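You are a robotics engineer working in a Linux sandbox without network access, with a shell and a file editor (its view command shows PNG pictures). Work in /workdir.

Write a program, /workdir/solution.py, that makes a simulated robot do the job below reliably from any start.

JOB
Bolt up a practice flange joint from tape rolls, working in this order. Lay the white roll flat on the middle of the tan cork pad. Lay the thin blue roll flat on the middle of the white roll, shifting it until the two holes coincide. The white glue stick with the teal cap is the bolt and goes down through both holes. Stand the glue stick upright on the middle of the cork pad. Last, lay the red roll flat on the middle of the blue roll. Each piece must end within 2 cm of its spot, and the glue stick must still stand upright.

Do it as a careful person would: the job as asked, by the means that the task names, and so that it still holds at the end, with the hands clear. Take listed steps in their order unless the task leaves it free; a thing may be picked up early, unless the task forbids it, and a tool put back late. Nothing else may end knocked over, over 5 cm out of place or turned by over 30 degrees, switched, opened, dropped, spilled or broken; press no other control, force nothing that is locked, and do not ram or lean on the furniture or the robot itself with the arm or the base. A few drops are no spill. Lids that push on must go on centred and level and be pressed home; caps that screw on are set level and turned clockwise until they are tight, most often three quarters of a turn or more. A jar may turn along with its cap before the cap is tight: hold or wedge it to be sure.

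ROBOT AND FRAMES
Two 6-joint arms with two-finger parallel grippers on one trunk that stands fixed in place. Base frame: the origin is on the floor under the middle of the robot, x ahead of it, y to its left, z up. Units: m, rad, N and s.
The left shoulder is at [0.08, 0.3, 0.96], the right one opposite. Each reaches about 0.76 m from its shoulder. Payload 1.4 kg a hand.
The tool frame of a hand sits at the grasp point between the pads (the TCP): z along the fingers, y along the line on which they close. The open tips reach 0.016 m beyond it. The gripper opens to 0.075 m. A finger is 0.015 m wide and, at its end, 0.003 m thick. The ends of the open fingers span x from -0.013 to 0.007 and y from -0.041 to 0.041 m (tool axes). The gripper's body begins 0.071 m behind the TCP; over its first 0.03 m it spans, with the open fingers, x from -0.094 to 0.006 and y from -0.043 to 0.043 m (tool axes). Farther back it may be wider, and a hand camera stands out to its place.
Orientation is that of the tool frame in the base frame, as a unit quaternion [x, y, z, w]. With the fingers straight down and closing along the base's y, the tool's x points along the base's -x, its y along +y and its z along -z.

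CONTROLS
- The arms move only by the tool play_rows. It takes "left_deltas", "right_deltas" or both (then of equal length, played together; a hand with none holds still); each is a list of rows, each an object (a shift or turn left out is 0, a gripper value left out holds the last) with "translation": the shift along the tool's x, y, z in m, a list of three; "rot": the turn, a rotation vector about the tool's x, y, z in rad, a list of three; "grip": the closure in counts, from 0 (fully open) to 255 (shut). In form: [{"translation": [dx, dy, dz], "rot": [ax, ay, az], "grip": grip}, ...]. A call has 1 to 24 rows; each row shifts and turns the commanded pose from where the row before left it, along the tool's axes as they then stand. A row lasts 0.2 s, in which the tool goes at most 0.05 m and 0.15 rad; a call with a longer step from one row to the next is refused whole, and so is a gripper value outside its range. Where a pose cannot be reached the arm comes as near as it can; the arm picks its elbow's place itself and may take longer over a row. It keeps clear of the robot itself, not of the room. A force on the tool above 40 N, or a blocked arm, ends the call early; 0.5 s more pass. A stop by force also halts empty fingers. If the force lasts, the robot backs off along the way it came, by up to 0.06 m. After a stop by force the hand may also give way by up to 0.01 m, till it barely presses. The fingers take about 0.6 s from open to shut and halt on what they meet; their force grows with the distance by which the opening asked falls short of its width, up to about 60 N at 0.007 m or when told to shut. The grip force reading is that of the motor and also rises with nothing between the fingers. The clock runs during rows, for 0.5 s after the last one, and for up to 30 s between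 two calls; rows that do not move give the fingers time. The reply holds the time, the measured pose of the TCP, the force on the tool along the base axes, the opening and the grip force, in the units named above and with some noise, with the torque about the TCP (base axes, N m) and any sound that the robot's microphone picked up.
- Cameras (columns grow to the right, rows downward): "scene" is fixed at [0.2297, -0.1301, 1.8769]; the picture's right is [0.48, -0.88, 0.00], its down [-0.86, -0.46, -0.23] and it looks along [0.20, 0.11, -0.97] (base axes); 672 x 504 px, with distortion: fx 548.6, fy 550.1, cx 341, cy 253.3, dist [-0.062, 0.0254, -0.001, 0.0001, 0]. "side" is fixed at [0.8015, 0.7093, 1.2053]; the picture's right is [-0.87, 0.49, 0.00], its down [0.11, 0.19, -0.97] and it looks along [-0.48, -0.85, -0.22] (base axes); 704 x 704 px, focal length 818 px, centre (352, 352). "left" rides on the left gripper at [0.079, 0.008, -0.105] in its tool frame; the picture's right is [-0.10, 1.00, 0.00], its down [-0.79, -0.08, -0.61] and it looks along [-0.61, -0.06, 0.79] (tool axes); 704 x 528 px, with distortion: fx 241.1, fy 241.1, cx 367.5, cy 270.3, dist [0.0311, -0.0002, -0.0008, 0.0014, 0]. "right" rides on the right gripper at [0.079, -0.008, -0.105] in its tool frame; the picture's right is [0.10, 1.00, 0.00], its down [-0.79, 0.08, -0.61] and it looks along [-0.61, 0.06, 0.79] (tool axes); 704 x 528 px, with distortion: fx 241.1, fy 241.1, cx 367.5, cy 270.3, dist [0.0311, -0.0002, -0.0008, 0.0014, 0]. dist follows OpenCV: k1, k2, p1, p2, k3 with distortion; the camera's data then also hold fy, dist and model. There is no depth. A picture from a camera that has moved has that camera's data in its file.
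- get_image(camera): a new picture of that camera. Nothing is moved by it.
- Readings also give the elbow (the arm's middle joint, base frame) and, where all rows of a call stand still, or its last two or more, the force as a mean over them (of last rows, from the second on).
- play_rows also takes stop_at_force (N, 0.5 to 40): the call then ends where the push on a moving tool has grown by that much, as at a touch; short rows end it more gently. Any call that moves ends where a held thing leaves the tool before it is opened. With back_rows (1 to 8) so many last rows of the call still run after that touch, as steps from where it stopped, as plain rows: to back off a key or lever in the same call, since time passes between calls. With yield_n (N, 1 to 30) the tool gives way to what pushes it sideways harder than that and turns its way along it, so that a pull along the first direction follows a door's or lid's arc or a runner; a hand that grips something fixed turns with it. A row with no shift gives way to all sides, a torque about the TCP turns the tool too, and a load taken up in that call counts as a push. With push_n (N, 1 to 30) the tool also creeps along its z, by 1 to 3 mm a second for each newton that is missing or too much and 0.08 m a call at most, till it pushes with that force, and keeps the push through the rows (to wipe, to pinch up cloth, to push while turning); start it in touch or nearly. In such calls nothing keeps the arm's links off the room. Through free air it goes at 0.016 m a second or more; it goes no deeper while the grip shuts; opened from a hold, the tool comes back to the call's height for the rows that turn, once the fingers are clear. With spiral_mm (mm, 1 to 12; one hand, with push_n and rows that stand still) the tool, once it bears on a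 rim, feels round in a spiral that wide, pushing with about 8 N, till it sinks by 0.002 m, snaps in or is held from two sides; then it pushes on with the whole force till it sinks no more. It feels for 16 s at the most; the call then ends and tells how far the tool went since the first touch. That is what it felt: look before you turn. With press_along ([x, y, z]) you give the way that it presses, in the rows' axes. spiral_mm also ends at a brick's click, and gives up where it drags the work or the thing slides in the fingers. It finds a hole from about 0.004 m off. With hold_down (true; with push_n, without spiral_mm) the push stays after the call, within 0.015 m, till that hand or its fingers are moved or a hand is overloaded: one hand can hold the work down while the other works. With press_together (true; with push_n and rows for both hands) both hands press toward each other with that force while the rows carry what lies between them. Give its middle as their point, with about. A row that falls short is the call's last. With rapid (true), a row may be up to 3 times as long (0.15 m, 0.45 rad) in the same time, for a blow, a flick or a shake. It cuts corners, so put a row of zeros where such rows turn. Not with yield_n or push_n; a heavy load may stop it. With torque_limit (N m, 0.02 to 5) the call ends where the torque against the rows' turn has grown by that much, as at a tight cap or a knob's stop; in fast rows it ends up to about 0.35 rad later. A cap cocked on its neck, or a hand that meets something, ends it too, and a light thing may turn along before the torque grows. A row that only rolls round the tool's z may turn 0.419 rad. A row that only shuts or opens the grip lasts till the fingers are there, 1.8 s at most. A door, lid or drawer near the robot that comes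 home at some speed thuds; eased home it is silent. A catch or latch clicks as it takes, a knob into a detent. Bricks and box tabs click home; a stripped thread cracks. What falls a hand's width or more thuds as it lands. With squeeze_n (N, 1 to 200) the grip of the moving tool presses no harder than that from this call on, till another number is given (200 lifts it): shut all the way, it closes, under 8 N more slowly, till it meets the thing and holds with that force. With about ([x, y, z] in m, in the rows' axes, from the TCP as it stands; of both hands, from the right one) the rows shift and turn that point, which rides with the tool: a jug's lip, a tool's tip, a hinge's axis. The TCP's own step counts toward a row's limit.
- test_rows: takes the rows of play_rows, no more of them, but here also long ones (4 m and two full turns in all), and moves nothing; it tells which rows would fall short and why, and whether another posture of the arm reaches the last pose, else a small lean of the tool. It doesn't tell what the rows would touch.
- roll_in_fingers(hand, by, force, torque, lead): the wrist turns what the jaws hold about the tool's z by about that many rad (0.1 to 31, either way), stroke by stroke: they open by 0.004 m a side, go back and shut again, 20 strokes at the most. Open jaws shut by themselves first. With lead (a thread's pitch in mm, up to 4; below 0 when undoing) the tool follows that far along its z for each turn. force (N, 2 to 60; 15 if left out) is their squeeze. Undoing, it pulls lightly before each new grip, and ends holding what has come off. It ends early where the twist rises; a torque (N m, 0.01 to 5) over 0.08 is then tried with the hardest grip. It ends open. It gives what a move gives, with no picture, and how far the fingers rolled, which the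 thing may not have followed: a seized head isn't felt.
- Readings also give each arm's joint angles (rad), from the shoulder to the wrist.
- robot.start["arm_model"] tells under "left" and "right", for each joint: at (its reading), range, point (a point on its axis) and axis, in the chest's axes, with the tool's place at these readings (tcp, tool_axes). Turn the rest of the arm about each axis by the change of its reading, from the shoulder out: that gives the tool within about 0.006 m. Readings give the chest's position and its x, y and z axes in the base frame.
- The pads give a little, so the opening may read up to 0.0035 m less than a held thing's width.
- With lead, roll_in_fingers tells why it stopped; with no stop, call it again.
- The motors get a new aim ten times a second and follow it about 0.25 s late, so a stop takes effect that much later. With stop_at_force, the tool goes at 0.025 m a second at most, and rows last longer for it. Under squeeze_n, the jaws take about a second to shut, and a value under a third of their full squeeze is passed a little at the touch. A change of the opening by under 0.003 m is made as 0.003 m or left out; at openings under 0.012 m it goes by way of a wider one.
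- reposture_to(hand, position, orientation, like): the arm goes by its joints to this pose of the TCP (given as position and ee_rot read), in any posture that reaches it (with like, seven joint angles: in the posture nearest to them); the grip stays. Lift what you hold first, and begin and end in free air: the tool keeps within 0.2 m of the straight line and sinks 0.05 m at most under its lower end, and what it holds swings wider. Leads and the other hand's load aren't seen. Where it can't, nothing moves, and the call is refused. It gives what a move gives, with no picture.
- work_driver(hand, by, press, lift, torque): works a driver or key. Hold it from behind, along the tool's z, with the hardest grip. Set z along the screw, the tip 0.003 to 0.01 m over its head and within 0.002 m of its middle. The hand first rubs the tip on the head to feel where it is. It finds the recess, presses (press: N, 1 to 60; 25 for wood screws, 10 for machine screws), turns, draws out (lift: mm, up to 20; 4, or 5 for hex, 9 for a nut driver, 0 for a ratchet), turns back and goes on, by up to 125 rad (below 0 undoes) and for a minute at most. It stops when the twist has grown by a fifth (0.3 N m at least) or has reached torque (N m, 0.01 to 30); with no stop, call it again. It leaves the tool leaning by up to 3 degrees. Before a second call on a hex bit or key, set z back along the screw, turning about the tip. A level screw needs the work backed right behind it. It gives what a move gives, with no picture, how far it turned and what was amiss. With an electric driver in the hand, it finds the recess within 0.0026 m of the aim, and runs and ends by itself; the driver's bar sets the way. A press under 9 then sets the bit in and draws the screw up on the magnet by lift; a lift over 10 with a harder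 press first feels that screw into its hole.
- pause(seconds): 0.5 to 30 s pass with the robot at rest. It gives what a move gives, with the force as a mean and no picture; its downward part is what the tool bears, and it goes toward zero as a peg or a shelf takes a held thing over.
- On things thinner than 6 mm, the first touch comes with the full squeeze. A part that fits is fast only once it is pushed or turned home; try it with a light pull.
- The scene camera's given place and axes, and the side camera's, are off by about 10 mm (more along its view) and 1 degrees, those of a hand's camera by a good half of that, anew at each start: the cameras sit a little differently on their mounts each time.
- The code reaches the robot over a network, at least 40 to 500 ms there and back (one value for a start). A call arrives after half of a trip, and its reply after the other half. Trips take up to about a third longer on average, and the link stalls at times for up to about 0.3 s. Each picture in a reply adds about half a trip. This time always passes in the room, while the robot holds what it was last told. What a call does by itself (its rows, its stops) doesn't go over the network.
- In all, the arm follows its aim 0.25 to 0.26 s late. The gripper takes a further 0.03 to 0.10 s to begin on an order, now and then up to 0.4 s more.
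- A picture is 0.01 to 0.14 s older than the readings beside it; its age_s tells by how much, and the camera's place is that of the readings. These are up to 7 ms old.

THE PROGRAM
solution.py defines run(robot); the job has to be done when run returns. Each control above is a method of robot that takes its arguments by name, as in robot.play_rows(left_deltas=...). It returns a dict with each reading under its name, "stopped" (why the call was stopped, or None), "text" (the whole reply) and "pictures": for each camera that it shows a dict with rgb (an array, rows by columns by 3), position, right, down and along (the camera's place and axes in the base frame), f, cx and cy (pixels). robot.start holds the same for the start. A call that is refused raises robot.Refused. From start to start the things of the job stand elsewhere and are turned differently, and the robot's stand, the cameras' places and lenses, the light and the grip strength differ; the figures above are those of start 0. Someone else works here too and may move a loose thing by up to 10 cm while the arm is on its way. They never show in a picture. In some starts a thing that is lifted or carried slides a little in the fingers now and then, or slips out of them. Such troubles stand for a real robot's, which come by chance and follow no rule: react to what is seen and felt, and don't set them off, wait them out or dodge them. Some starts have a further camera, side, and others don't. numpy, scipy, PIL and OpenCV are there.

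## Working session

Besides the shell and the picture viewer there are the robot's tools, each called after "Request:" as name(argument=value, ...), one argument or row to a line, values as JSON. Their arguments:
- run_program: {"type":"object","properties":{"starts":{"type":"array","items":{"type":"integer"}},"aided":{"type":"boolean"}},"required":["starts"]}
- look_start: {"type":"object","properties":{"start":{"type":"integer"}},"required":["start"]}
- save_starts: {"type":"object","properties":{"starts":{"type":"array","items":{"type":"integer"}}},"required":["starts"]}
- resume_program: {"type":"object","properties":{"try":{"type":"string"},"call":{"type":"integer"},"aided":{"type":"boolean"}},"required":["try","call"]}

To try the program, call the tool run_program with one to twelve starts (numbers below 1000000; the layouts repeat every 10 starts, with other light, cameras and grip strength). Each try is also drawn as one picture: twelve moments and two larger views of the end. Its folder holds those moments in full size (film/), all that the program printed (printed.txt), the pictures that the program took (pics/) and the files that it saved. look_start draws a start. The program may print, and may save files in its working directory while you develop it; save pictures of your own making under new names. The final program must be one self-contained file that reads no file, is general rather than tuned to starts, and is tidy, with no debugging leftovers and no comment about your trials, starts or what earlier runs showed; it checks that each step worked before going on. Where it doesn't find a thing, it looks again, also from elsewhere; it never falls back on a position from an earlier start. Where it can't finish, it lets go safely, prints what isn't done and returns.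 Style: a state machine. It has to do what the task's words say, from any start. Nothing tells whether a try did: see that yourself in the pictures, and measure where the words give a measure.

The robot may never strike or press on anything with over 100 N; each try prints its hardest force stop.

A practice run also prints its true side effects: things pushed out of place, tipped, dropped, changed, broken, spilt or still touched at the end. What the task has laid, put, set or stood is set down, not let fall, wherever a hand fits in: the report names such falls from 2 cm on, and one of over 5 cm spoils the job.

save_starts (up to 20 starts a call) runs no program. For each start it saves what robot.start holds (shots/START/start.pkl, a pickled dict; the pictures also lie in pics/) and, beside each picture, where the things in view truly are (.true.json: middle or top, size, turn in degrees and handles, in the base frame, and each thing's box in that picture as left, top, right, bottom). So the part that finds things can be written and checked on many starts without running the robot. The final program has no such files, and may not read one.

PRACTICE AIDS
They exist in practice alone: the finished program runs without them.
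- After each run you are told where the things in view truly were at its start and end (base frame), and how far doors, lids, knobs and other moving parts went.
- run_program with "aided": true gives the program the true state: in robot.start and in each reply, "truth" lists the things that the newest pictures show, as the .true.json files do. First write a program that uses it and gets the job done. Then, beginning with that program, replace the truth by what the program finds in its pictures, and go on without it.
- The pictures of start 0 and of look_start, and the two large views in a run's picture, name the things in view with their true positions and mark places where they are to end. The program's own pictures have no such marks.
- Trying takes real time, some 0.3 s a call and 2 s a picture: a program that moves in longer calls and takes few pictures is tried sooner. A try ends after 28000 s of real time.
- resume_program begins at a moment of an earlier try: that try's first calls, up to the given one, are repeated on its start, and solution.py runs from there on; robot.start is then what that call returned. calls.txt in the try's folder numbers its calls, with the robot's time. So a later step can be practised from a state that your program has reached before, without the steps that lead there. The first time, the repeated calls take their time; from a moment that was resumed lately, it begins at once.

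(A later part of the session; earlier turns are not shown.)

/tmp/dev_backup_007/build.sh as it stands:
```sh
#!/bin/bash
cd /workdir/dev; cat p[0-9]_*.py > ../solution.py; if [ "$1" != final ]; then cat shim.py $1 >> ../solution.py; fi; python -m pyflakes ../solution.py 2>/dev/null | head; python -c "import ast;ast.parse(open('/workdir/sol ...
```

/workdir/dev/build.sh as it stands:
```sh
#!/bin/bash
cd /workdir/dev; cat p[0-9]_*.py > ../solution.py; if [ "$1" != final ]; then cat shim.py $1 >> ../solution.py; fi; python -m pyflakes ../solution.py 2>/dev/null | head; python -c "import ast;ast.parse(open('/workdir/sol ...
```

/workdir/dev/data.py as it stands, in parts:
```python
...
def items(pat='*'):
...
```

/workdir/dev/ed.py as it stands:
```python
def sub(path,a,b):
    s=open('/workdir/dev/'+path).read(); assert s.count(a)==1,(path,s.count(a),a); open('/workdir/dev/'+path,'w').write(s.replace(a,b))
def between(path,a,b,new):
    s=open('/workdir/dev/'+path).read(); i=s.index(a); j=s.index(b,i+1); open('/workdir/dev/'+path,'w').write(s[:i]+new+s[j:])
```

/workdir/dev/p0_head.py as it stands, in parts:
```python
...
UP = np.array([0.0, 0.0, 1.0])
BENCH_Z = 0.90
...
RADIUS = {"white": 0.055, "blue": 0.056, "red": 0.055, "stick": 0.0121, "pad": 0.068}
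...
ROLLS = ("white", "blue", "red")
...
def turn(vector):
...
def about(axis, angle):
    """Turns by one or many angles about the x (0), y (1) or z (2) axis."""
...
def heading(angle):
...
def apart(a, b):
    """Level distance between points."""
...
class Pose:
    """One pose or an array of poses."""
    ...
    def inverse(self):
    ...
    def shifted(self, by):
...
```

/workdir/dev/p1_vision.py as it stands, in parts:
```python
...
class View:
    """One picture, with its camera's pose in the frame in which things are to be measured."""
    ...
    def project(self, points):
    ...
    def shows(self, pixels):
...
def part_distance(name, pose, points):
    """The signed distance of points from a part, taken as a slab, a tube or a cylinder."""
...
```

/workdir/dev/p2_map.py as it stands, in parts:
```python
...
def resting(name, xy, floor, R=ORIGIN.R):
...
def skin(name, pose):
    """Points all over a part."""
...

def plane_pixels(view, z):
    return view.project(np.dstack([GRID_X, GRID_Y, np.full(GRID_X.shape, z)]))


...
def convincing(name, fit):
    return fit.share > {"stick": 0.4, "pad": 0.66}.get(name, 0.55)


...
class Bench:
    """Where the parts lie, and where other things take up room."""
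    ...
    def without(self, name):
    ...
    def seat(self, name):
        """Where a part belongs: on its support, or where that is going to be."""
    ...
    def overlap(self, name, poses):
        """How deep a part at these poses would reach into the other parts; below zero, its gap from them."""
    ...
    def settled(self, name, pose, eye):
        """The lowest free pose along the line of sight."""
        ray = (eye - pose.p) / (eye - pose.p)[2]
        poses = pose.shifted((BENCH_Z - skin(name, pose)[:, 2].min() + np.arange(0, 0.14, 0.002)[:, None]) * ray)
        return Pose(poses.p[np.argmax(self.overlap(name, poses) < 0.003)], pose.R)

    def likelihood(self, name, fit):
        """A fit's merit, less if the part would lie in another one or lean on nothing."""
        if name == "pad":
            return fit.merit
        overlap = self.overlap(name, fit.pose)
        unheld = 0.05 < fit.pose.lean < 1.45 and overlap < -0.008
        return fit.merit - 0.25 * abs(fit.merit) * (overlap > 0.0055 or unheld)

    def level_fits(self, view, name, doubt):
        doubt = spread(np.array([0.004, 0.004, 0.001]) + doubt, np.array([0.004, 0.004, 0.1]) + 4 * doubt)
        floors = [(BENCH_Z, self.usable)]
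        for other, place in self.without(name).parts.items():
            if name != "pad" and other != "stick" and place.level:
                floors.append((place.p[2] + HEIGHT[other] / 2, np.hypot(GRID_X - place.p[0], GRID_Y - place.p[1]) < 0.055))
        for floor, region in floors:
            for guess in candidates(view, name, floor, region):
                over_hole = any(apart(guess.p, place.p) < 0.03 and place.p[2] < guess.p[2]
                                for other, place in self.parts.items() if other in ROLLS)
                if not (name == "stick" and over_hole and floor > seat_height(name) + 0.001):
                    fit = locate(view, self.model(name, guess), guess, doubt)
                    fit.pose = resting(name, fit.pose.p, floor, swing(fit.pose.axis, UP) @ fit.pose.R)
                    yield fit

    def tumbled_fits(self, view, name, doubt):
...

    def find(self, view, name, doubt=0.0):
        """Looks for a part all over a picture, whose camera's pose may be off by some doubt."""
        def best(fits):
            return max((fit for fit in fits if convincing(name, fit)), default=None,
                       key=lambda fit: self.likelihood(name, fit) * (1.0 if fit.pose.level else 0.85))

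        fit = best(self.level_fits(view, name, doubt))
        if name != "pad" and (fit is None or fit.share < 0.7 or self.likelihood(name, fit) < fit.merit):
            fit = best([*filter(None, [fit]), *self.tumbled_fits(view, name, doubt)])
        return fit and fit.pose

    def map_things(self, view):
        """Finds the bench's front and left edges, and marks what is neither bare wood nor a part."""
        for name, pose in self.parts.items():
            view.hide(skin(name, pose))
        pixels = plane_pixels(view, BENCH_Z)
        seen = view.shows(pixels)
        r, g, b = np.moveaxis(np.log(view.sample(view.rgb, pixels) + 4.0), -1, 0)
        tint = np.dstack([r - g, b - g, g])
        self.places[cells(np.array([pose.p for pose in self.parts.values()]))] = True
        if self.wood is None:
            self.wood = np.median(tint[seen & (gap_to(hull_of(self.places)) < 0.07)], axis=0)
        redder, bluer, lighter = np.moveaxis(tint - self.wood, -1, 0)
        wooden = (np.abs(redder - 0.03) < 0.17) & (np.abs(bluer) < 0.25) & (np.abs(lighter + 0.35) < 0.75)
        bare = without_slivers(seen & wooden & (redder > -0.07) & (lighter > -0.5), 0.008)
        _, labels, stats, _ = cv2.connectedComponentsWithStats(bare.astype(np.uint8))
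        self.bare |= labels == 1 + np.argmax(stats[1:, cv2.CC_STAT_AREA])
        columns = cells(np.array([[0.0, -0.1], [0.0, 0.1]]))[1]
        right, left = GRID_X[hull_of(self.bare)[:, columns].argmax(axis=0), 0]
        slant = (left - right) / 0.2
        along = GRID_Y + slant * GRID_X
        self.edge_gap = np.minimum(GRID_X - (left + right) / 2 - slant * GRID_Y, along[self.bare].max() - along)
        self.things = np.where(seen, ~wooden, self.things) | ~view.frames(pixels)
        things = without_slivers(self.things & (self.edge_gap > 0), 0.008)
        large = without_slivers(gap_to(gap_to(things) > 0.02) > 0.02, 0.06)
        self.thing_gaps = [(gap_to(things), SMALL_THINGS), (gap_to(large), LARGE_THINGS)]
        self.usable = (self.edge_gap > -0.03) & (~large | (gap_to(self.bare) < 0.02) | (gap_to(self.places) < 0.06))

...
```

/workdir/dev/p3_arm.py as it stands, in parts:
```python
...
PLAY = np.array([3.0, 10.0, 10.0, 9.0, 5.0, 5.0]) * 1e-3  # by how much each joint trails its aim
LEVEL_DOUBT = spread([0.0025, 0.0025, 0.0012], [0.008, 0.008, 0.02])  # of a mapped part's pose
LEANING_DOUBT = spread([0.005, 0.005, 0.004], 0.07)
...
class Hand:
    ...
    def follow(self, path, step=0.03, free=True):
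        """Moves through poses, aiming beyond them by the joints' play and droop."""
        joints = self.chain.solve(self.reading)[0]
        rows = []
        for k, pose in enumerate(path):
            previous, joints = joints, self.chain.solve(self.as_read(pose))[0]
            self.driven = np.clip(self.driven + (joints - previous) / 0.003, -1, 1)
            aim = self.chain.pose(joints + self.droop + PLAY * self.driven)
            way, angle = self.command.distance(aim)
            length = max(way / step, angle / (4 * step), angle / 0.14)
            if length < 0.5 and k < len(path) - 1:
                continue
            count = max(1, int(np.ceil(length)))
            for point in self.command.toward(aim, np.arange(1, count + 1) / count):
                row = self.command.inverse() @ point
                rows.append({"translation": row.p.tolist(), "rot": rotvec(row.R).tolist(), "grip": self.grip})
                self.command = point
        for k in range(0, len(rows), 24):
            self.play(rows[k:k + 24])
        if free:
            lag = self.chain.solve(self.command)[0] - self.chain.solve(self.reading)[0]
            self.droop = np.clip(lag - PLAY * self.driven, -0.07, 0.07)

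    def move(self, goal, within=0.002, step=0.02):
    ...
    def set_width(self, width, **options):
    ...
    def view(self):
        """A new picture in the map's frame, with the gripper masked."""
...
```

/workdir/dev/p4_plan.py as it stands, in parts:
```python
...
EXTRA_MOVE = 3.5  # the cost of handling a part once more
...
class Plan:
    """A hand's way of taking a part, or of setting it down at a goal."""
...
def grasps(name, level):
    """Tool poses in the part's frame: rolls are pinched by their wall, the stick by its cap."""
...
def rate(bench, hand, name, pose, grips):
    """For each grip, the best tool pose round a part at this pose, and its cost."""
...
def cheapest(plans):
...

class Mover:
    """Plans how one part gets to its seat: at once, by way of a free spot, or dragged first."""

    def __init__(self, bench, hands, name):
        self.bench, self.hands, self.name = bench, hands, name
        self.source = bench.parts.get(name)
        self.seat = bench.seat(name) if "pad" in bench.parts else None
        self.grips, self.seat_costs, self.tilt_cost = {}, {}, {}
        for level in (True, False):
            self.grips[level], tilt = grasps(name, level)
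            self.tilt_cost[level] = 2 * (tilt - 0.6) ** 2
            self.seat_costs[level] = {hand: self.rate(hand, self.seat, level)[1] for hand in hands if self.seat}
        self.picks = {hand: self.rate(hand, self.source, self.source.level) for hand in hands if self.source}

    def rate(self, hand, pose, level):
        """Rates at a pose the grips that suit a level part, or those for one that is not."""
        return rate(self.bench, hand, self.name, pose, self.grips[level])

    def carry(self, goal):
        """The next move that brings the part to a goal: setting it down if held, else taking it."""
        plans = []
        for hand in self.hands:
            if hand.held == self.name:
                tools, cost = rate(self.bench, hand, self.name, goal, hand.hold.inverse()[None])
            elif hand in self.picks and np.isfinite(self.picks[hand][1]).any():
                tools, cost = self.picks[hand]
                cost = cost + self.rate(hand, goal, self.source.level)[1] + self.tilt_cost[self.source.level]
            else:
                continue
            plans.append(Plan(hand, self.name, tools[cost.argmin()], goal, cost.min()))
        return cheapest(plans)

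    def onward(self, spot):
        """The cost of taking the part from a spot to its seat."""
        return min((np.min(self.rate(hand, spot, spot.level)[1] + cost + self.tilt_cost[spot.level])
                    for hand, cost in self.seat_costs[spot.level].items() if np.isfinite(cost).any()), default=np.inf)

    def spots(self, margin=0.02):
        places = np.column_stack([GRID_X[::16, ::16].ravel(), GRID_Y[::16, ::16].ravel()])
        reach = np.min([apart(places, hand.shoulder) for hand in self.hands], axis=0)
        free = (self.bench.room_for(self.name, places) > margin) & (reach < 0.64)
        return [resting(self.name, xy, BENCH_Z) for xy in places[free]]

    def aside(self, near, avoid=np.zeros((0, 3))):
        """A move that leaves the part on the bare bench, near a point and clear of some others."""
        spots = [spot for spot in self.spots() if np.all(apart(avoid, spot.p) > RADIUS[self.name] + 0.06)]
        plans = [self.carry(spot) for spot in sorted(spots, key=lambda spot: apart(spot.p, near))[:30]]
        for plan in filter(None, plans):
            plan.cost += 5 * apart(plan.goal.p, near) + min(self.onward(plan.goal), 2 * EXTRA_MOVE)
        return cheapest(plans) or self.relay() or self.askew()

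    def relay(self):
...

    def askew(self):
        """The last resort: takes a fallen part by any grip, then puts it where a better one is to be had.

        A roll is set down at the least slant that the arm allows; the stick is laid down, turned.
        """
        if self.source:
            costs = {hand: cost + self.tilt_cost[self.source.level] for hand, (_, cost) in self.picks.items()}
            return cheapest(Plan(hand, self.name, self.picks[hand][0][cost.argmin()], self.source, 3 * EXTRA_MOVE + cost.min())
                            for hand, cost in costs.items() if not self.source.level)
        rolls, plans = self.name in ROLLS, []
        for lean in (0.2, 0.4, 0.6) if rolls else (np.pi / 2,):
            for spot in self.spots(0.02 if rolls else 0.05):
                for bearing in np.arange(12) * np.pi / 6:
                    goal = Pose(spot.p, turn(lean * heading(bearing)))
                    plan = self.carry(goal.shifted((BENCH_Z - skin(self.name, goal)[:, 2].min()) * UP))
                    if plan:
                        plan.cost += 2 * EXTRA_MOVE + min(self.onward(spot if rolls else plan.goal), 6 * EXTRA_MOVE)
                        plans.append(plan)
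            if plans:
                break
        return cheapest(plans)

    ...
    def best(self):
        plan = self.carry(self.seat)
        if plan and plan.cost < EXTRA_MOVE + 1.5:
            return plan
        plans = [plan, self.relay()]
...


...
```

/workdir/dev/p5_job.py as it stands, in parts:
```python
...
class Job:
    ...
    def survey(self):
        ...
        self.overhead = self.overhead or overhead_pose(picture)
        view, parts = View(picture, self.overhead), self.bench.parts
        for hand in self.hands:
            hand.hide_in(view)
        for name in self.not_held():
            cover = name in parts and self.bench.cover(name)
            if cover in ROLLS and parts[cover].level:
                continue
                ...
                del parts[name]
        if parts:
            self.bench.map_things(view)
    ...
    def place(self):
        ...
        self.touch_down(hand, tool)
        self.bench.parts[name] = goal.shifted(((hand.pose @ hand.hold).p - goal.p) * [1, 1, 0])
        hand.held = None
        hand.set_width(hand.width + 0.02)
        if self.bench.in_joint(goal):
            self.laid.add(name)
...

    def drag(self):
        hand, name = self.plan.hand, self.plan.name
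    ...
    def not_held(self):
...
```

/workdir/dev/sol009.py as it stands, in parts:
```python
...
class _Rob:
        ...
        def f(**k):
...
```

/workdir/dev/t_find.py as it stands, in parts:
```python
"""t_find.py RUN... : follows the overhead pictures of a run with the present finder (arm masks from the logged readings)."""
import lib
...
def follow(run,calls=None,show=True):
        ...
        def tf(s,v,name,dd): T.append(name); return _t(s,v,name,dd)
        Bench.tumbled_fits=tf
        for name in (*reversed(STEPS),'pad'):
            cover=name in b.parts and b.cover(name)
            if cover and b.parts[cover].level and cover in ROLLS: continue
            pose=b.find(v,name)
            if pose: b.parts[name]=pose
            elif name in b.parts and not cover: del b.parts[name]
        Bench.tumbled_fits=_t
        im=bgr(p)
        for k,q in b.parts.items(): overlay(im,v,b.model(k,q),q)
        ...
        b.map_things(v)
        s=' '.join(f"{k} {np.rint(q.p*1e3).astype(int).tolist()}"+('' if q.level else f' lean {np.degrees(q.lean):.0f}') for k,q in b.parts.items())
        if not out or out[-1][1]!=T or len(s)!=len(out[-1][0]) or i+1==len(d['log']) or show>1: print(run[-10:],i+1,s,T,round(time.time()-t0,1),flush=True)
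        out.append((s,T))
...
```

View /workdir/m.png

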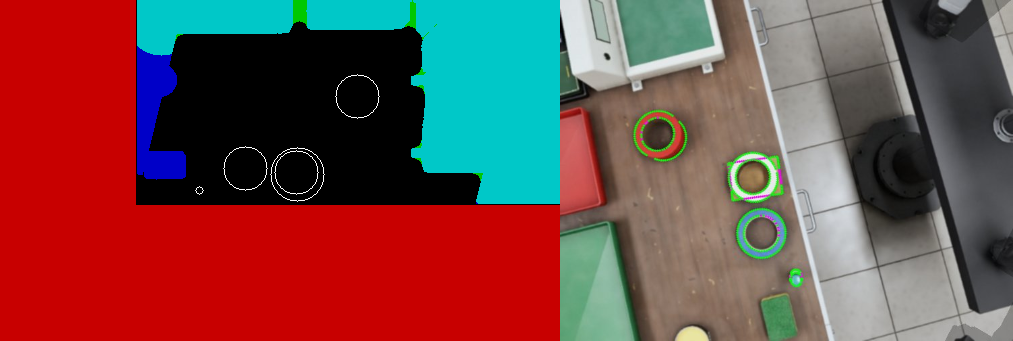

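```bash
cd /workdir/dev && python - <<'EOF'
from ed import *
# plausibility of leaning poses, stricter acceptance
sub('p2_map.py','''    return fit.share > {"stick": 0.4, "pad": 0.66}.get(name, 0.55)
''','''    return fit.share > ({"stick": 0.45, "pad": 0.66}.get(name, 0.55) if fit.pose.level else 0.7)
''')
between('p2_map.py','    def likelihood(self','    def level_fits','''    def propped(self, name, pose):
        """Whether a part that is not level lies on its side or leans on another."""
        points = skin(name, pose)
        raised = points[points[:, 2] > points[:, 2].min() + 0.007]
        gaps = [part_distance(other, place, raised).min() for other, place in self.without(name).parts.items()]
        return pose.lean > 1.4 or min(gaps, default=1.0) < 0.005

    def likelihood(self, name, fit):
        """A fit's merit, less if the part would lie inside another one or lean on nothing."""
        weight = 1.0 if fit.pose.level else 0.85 if self.propped(name, fit.pose) else 0.3
        return fit.merit * weight * (0.7 if name != "pad" and self.overlap(name, fit.pose) > 0.0055 else 1.0)

''')
between('p2_map.py','    def find(self, view','    def map_things','''    def find(self, view, name, doubt=0.0):
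        """Looks for a part all over a picture, whose camera's pose may be off by some doubt."""
        def best(fits):
            return max((fit for fit in fits if convincing(name, fit)), default=None,
                       key=lambda fit: self.likelihood(name, fit))

        fit = best(self.level_fits(view, name, doubt))
        if name != "pad" and (fit is None or fit.share < 0.7 or self.likelihood(name, fit) < fit.merit):
            fit = best([*filter(None, [fit]), *self.tumbled_fits(view, name, doubt)])
        return fit and fit.pose

    def update(self, view, name):
        """Maps a part anew, unless an arm or a roll on top of it hides its place."""
        known = self.parts.get(name)
        cover = known and self.cover(name)
        in_sight = view.shows(view.project(skin(name, known))).mean() if known else 1.0
        if in_sight < 0.7 or cover in ROLLS and self.parts[cover].level:
            return
        pose = self.find(view, name)
        if pose and (in_sight > 0.9 or apart(pose.p, known.p) < 0.12):
            self.parts[name] = pose
        elif known and not cover and in_sight > 0.9:
            del self.parts[name]

''')
between('p5_job.py','''        for name in self.not_held():
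            cover =''','''        if parts:''','''        for name in self.not_held():
            self.bench.update(view, name)
''')
sub('p5_job.py','view, parts = View(picture, self.overhead), self.bench.parts','view = View(picture, self.overhead)')
sub('p5_job.py','        if parts:','        if self.bench.parts:')
# droop near full stretch
sub('p3_arm.py','''            self.droop = np.clip(lag - PLAY * self.driven, -0.07, 0.07)
''','''            lag -= PLAY * self.driven
            self.droop = np.clip(lag - (lag[2] - np.clip(lag[2], -0.03, 0.03)) * STRETCH, -0.07, 0.07)
''')
sub('p3_arm.py','''LEVEL_DOUBT =''','''STRETCH = np.array([0.0, -0.49, 1.0, -0.51, 0.0, 0.0])  # bends the elbow with the hand staying in line
LEVEL_DOUBT =''')
# slip recovery
sub('p5_job.py','''                hand.held = None
            if hand.held:''','''                hand.held = None
                hand.set_width(hand.width + 0.015)
            if hand.held:''')
# slanted set-downs
sub('p4_plan.py','''SPINS =''','''SLANTS = (0.0, -0.05, 0.05, -0.1, 0.1)  # a roll may be set down this far from level, at a cost
SPINS =''')
between('p4_plan.py','class Mover:','    def onward(self','''class Mover:
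    """Plans how one part gets to its seat: at once, by way of a free spot, or dragged first."""

    def __init__(self, bench, hands, name):
        self.bench, self.hands, self.name = bench, hands, name
        self.source = bench.parts.get(name)
        self.seat = bench.seat(name) if "pad" in bench.parts else None
        self.slants = SLANTS if name in ROLLS else SLANTS[:1]
        self.grips, self.seat_costs, self.tilt_cost = {}, {}, {}
        for level in (True, False):
            self.grips[level], tilt = grasps(name, level)
            self.tilt_cost[level] = 2 * (tilt - 0.6) ** 2
            self.seat_costs[level] = {hand: self.setting(hand, self.seat, self.grips[level], self.slants)[1]
                                      for hand in hands if self.seat}
        self.picks = {hand: self.taking(hand, self.source) for hand in hands if self.source}

    def taking(self, hand, pose):
        """For each grip that suits a part at this pose, the tool pose that takes it, and its cost."""
        tools, cost = rate(self.bench, hand, self.name, pose, self.grips[pose.level])
        return tools, cost + self.tilt_cost[pose.level]

    def setting(self, hand, goal, grips, slants):
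        """For each grip, the tool's axes that set the part down at a goal, and the cost."""
        rated = [rate(self.bench, hand, self.name, goal, grips @ Pose(np.zeros(3), about(1, slant))) for slant in slants]
        costs = np.array([cost + 20 * abs(slant) for slant, (_, cost) in zip(slants, rated)])
        axes = np.array([tools.R for tools, _ in rated])
        return axes[costs.argmin(axis=0), np.arange(costs.shape[1])], costs.min(axis=0)

    def carry(self, goal, slants=SLANTS[:1]):
        """The next move that brings the part to a goal: setting it down if held, else taking it."""
        plans = []
        for hand in self.hands:
            if hand.held == self.name:
                (axes,), (cost,) = self.setting(hand, goal, hand.hold.inverse()[None], slants)
                pose = Pose(goal.p, axes @ hand.hold.R)
                pose = pose.shifted((underside(self.name, goal) - underside(self.name, pose)) * UP)
                plans.append(Plan(hand, self.name, pose @ hand.hold.inverse(), pose, cost))
            elif hand in self.picks and np.isfinite(self.picks[hand][1]).any():
                tools, cost = self.picks[hand]
                cost = cost + self.setting(hand, goal, self.grips[self.source.level], slants)[1]
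                plans.append(Plan(hand, self.name, tools[cost.argmin()], goal, cost.min()))
        return cheapest(plans)

''')
sub('p4_plan.py','np.min(self.rate(hand, spot, spot.level)[1] + cost + self.tilt_cost[spot.level])','np.min(self.taking(hand, spot)[1] + cost)')
between('p4_plan.py','    def askew(self):','    def drag(self','''    def askew(self):
        """The last resort: takes a fallen part by any grip, then puts it where a better one is to be had.

        A roll is set down at the least slant that the arm allows; the stick is laid down, turned.
        """
        if self.source:
            return cheapest(Plan(hand, self.name, tools[cost.argmin()], self.source, 3 * EXTRA_MOVE + cost.min())
                            for hand, (tools, cost) in self.picks.items() if not self.source.level)
        if self.name in ROLLS:
            options = [(self.carry(spot, np.arange(-0.7, 0.71, 0.1)), spot) for spot in self.spots()]
        else:
            poses = [Pose(spot.p * [1, 1, 0] + (BENCH_Z + RADIUS[self.name]) * UP, turn(np.pi / 2 * heading(bearing)))
                     for spot in self.spots(0.05) for bearing in np.arange(12) * np.pi / 6]
            options = [(self.carry(pose), pose) for pose in poses]
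        for plan, pose in options:
            if plan:
                plan.cost += 2 * EXTRA_MOVE + min(self.onward(pose), 6 * EXTRA_MOVE)
        return cheapest(plan for plan, _ in options)

''')
sub('p4_plan.py','plan = self.carry(self.seat)','plan = self.carry(self.seat, self.slants)')
sub('p2_map.py','''def plane_pixels''','''def underside(name, pose):
    return skin(name, pose)[:, 2].min()


def plane_pixels''')
sub('p2_map.py','BENCH_Z - skin(name, pose)[:, 2].min() +','BENCH_Z - underside(name, pose) +')
sub('p5_job.py','''        self.bench.parts[name] = goal.shifted(((hand.pose @ hand.hold).p - goal.p) * [1, 1, 0])
''','''        pose = hand.pose @ hand.hold
        self.bench.parts[name] = pose if pose.lean > 1 else resting(name, pose.p, underside(name, goal))
''')
sub('t_find.py','''            cover=name in b.parts and b.cover(name)
            if cover and b.parts[cover].level and cover in ROLLS: continue
            pose=b.find(v,name)
            if pose: b.parts[name]=pose
            elif name in b.parts and not cover: del b.parts[name]
''','''            b.update(v,name)
''')
sub('t_find.py','''        Bench.tumbled_fits=tf
''','''        Bench.tumbled_fits=tf; SH={}; _c=lib.convincing
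        def conv(name,f): SH.setdefault(name+('' if f.pose.level else '~'),[]).append(round(float(f.share),2)); return _c(name,f)
        lib.convincing=conv
''')
sub('t_find.py','''        Bench.tumbled_fits=_t
''','''        Bench.tumbled_fits=_t; lib.convincing=_c; T=' '.join(f'{k}{sorted(SH[k])[::-1][:2]}' for k in SH if 'stick' in k or '~' in k)
''')
sub('t_find.py','''f"{k} {np.rint(q.p*1e3).astype(int).tolist()}"''','''f"{k[0]}{','.join(map(str,np.rint(q.p*1e3).astype(int).tolist()))}"''')
sub('t_find.py',"if not out or out[-1][1]!=T or len(s)!=len(out[-1][0]) or i+1==len(d['log']) or show>1:","if not out or len(s)!=len(out[-1][0]) or 'lean' in s:")
EOF
export OMP_NUM_THREADS=1; (python t_find.py 010_start3:340 010_start7:90 010_start13:85 > /tmp/o1 &  python t_find.py 010_start8:140 010_start17:80 010_start2 009_start4 009_start5 009_start3:125 > /tmp/o2; wait); cat /tmp/o1 /tmp/o2; python t_plan.py 3 9
```

```text
010_start3 5 r847,-288,924 s572,35,948 b685,82,912 w578,-271,924 p675,-94,904 stick[0.75, 0.15] 2.0
010_start3 48 r847,-288,924 s572,35,948 b685,82,912 w680,-95,932 p675,-94,904 stick[0.74, 0.22] 1.9
010_start3 70 r847,-288,924 s571,35,948 b607,109,912 w680,-95,932 p675,-94,904 stick[0.79, 0.22] 1.9
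010_start3 146 r847,-287,924 s679,-94,956 b685,-94,968 w680,-95,932 p675,-94,904 stick[0.77, 0.75] 1.9
010_start3 269 r608,45,924 s669,-83,961 lean 40 b666,-75,968 w680,-95,932 p675,-94,904 stick[0.63, 0.6] stick~[0.84, 0.8] 3.9
010_start3 270 r608,45,924 s674,-86,946 lean 51 b666,-75,968 w679,-95,932 p675,-94,904 stick[0.55, 0.55] stick~[0.87, 0.82] 4.5
010_start3 287 r608,46,924 s700,55,913 lean 89 b669,-42,950 lean 48 w683,-102,932 p675,-94,904 stick[0.49, 0.49] stick~[0.89, 0.89] blue~[0.98, 0.98] 6.2
010_start3 315 r608,46,924 s710,64,912 lean 90 b646,-260,912 w684,-103,932 p675,-94,904 stick[0.29, 0.22] stick~[0.93, 0.87] 3.8
010_start3 340 r608,46,924 s710,64,912 lean 90 b646,-260,912 w677,-92,932 p675,-94,904 stick[0.31, 0.28] stick~[0.93, 0.87] 3.8
010_start7 5 r794,-127,924 s519,172,948 b684,156,912 w526,-220,924 p555,-38,904 stick[0.65, 0.65] stick~[0.76, 0.65] 4.1
010_start7 55 r794,-127,924 s519,172,948 b684,156,912 w556,-38,932 p555,-38,904 stick[0.69, 0.69] stick~[0.77, 0.68] 4.3
010_start7 89 r794,-127,924 s582,101,912 lean 91 b560,-40,968 w556,-38,932 p555,-38,904 stick[0.33, 0.21] stick~[0.96, 0.88] 3.3
010_start7 90 r794,-127,924 s582,101,912 lean 90 b561,-40,968 w556,-38,932 p555,-38,904 stick[0.34, 0.22] stick~[0.96, 0.89] 3.8
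10_start13 5 r813,-289,924 s540,31,948 b653,78,912 w546,-272,924 p643,-96,904 stick[0.74, 0.17] 2.3
10_start13 45 r813,-289,924 s540,31,948 b653,77,912 w647,-96,932 p643,-96,904 stick[0.74, 0.07] 1.8
10_start13 60 r813,-289,924 s540,31,948 b578,105,912 w647,-96,932 p643,-96,904 stick[0.73, 0.07] 2.0
010_start8 5 r707,-158,924 s674,177,948 b564,101,912 w550,-209,924 p548,-54,904 stick[0.63, 0.63] stick~[0.61, 0.61] 4.6
010_start8 49 r707,-158,924 s674,177,948 b564,101,912 w551,-51,932 p548,-54,904 stick[0.62, 0.62] stick~[0.61, 0.6] 3.8
10_start17 5 r809,-99,924 s531,200,948 b700,186,912 w539,-192,924 p568,-10,904 stick[0.73, 0.21] 2.0
10_start17 47 r809,-99,924 s531,200,948 b700,186,912 w573,-9,932 p568,-10,904 stick[0.74, 0.11] 1.9
010_start2 5 r757,-157,924 s500,256,948 b529,125,912 w528,-206,924 p551,-33,904 stick[0.79, 0.17] 2.2
010_start2 51 r757,-157,924 s500,256,948 b529,125,912 w554,-32,932 p551,-33,904 stick[0.79, 0.17] 1.9
009_start4 5 r777,-264,924 s581,218,948 b683,143,912 w605,-199,924 p621,-12,904 stick[0.56, 0.56] stick~[0.67, 0.61] 3.7
009_start4 46 r777,-264,924 s581,218,948 b683,143,912 w624,-11,932 p621,-12,904 stick[0.57, 0.57] stick~[0.67, 0.6] 4.2
009_start5 5 r750,-135,924 s548,325,948 b581,211,912 w536,-142,924 p514,36,904 stick[0.86, 0.07] 1.9
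009_start5 56 r750,-135,924 s548,325,948 b581,211,912 w518,38,932 p514,36,904 stick[0.86, 0.08] 2.2
009_start5 82 r750,-135,924 s548,325,948 b519,35,968 w518,38,932 p514,36,904 stick[0.86, 0.04] 1.5
009_start5 113 r750,-135,924 s522,32,956 b519,35,968 w518,38,932 p514,36,904 stick[0.77, 0.75] 2.3
009_start5 160 r522,35,1005 s525,34,956 b519,35,968 w518,38,932 p514,36,904 stick[0.62, 0.61] stick~[0.5, 0.49] 3.5
009_start3 5 r847,-288,924 s572,35,948 b686,82,912 w578,-271,924 p675,-94,904 stick[0.75, 0.15] 2.3
009_start3 52 r847,-288,924 s572,35,948 b685,82,912 w683,-92,932 p675,-94,904 stick[0.74, 0.21] 2.0
009_start3 68 r847,-288,924 s571,35,948 b608,108,912 w683,-92,932 p675,-94,904 stick[0.79, 0.22] 2.0
009_start3 117 r847,-288,924 s572,35,948 b600,-122,947 lean 44 w658,-85,932 p675,-94,904 stick[0.73, 0.22] blue~[1.0, 1.0] 4.9
009_start3 124 r847,-288,924 s572,35,948 b618,-93,956 lean 45 w685,-74,932 p675,-94,904 stick[0.73, 0.22] blue~[0.99, 0.99] 4.5
3 white direct r cost 0.28 tilt 53 off -2 roll 0 slack 171 goal [ 0.644 -0.109] 0.3
3 blue drag l cost 10.71 tilt 46 off -0 roll 0 slack 41 goal [0.579 0.095] 1.7
3 blue direct r cost 2.79 tilt 53 off 4 roll 0 slack 29 goal [ 0.644 -0.109] 0.3
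3 stick direct r cost 1.92 tilt 65 off 1 roll 0 slack 118 goal [ 0.644 -0.109] 0.1
3 red drag r cost 14.66 tilt 70 off -12 roll 28 slack 8 goal [ 0.717 -0.281] 0.6
3 red direct r cost 1.55 tilt 59 off 9 roll 0 slack 43 goal [ 0.644 -0.109] 0.2
9 white direct r cost 0.48 tilt 53 off 2 roll 0 slack 130 goal [ 0.62  -0.024] 0.3
9 blue direct l cost 3.76 tilt 53 off -33 roll 0 slack 65 goal [ 0.62  -0.024] 0.5
9 stick direct l cost 2.53 tilt 70 off -1 roll 0 slack 182 goal [ 0.62  -0.024] 0.1
9 red drag r cost 13.96 tilt 66 off -0 roll -66 slack 3 goal [ 0.695 -0.195] 0.7
9 red direct r cost 1.79 tilt 59 off 2 roll 0 slack 53 goal [ 0.62  -0.024] 0.2
```

```bash
cd /workdir/dev && ./build.sh && wc -l p*.py ../solution.py && cat p0_head.py
```

```text
   149 p0_head.py
   316 p1_vision.py
   297 p2_map.py
   256 p3_arm.py
   276 p4_plan.py
   322 p5_job.py
  1696 ../solution.py
  3312 total
"""Bolts up a practice flange joint: white roll, blue roll, glue stick and red roll on a cork pad.

The overhead camera keeps a map of the bench. Each hand's camera measures a part relative to the
fingers just before they take it or set it down. A state machine looks, takes the first step of
the job that is not done, does it and looks again.
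"""
from collections import Counter
from copy import copy
from dataclasses import dataclass

import cv2
import numpy as np
from scipy.spatial.transform import Rotation

UP = np.array([0.0, 0.0, 1.0])
BENCH_Z = 0.90
BORE = 0.0384
WALL = 0.045  # from a roll's axis to the middle of its pinched wall
RADIUS = {"white": 0.055, "blue": 0.056, "red": 0.055, "stick": 0.0121, "pad": 0.068}
CORE = {"white": 0.039, "blue": 0.041, "red": 0.039}  # where the tape ends and the card core begins
HEIGHT = {"white": 0.048, "blue": 0.025, "red": 0.048, "stick": 0.097, "pad": 0.008}
PAD_HALF = np.array([0.060, 0.045])
CAP_LENGTH = 0.0386
BAND = (0.0156, 0.019)  # the teal ring on the stick, from its foot
ROLLS = ("white", "blue", "red")

STEPS = ("white", "blue", "stick", "red")
SUPPORT = {"white": "pad", "blue": "white", "stick": "pad", "red": "blue"}
LANDMARK = {"white": "pad", "blue": "white", "stick": "blue", "red": "blue"}
ENTRY = {"white": 0.055, "blue": 0.018, "stick": 0.087, "red": 0.037}  # the straight way down
LABEL = {"white": "white roll", "blue": "blue roll", "red": "red roll", "stick": "glue stick",
         "pad": "cork pad"}


class Trouble(Exception):
    """A step did not go as planned."""


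# ---------------------------------------------------------------------------------- geometry

def unit(v):
    return v / (np.linalg.norm(v, axis=-1, keepdims=True) + 1e-12)


def turn(vector):
    vector = np.asarray(vector, float)
    return Rotation.from_rotvec(vector.reshape(-1, 3)).as_matrix().reshape(vector.shape + (3,))


def rotvec(matrix):
    return Rotation.from_matrix(matrix.reshape(-1, 3, 3)).as_rotvec().reshape(matrix.shape[:-1])


def about(axis, angle):
    """Turns by one or many angles about the x (0), y (1) or z (2) axis."""
    return turn(np.multiply.outer(angle, np.eye(3)[axis]))


def rotate(matrix, vector):
    return np.einsum("...ij,...j->...i", matrix, vector)


def swing(a, b):
    """The shortest turn that takes direction a to direction b."""
    normal = np.cross(a, b)
    return turn(unit(normal) * np.arctan2(np.linalg.norm(normal), a @ b))


def heading(angle):
    return np.stack([np.cos(angle), np.sin(angle), np.zeros_like(angle)], axis=-1)


def pointing(bearing, tilt):
    """Tool axes with the fingers tilted from straight down toward a bearing, closing level."""
    return about(2, bearing) @ about(1, np.pi - tilt)


def apart(a, b):
    """Level distance between points."""
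    return np.linalg.norm(a[..., :2] - b[..., :2], axis=-1)


def ramp(x, low, high):
    return np.clip((x - low) / (high - low), 0.0, 1.0)


def corner_distance(beside, above):
    """Signed distance from a block, given the distances beyond its side and beyond its top."""
    inside = np.minimum(np.maximum(beside, above), 0)
    return np.sqrt(np.maximum(beside, 0) ** 2 + np.maximum(above, 0) ** 2) + inside


def spread(shift, twist):
    """The covariance of a shift and a turn with these standard deviations."""
    return np.diag(np.append(np.broadcast_to(shift, 3), np.broadcast_to(twist, 3)) ** 2)


def lever(arm):
    """Maps a shift and a turn about one point to those about a point at an arm from it."""
    return np.block([[np.eye(3), np.cross(np.eye(3), arm).T], [np.zeros((3, 3)), np.eye(3)]])


@dataclass
class Pose:
    """One pose or an array of poses."""
    p: np.ndarray
    R: np.ndarray

    def __matmul__(self, other):
        return Pose(self.p + rotate(self.R, other.p), self.R @ other.R)

    def __getitem__(self, index):
        return Pose(self.p[index], self.R[index])

    def inverse(self):
        return Pose(-self.R.T @ self.p, self.R.T)

    def apply(self, points):
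        offset = self.p if self.p.ndim == 1 else self.p[..., None, :]
        return points @ np.swapaxes(self.R, -1, -2) + offset

    def shifted(self, by):
        return Pose(self.p + by, self.R)

    def toward(self, other, shares):
        shares = np.asarray(shares)[..., None]
        return Pose(self.p + shares * (other.p - self.p),
                    self.R @ turn(shares * rotvec(self.R.T @ other.R)))

    def distance(self, other):
        """How far and by what angle another pose lies from this one."""
        return np.linalg.norm(other.p - self.p), np.linalg.norm(rotvec(self.R.T @ other.R))

    @property
    def axis(self):
        return self.R[..., 2]

    @property
    def lean(self):
        return np.arccos(np.clip(self.R[..., 2, 2], -1.0, 1.0))

    @property
    def level(self):
        return self.lean < 0.03


ORIGIN = Pose(np.zeros(3), np.eye(3))
```

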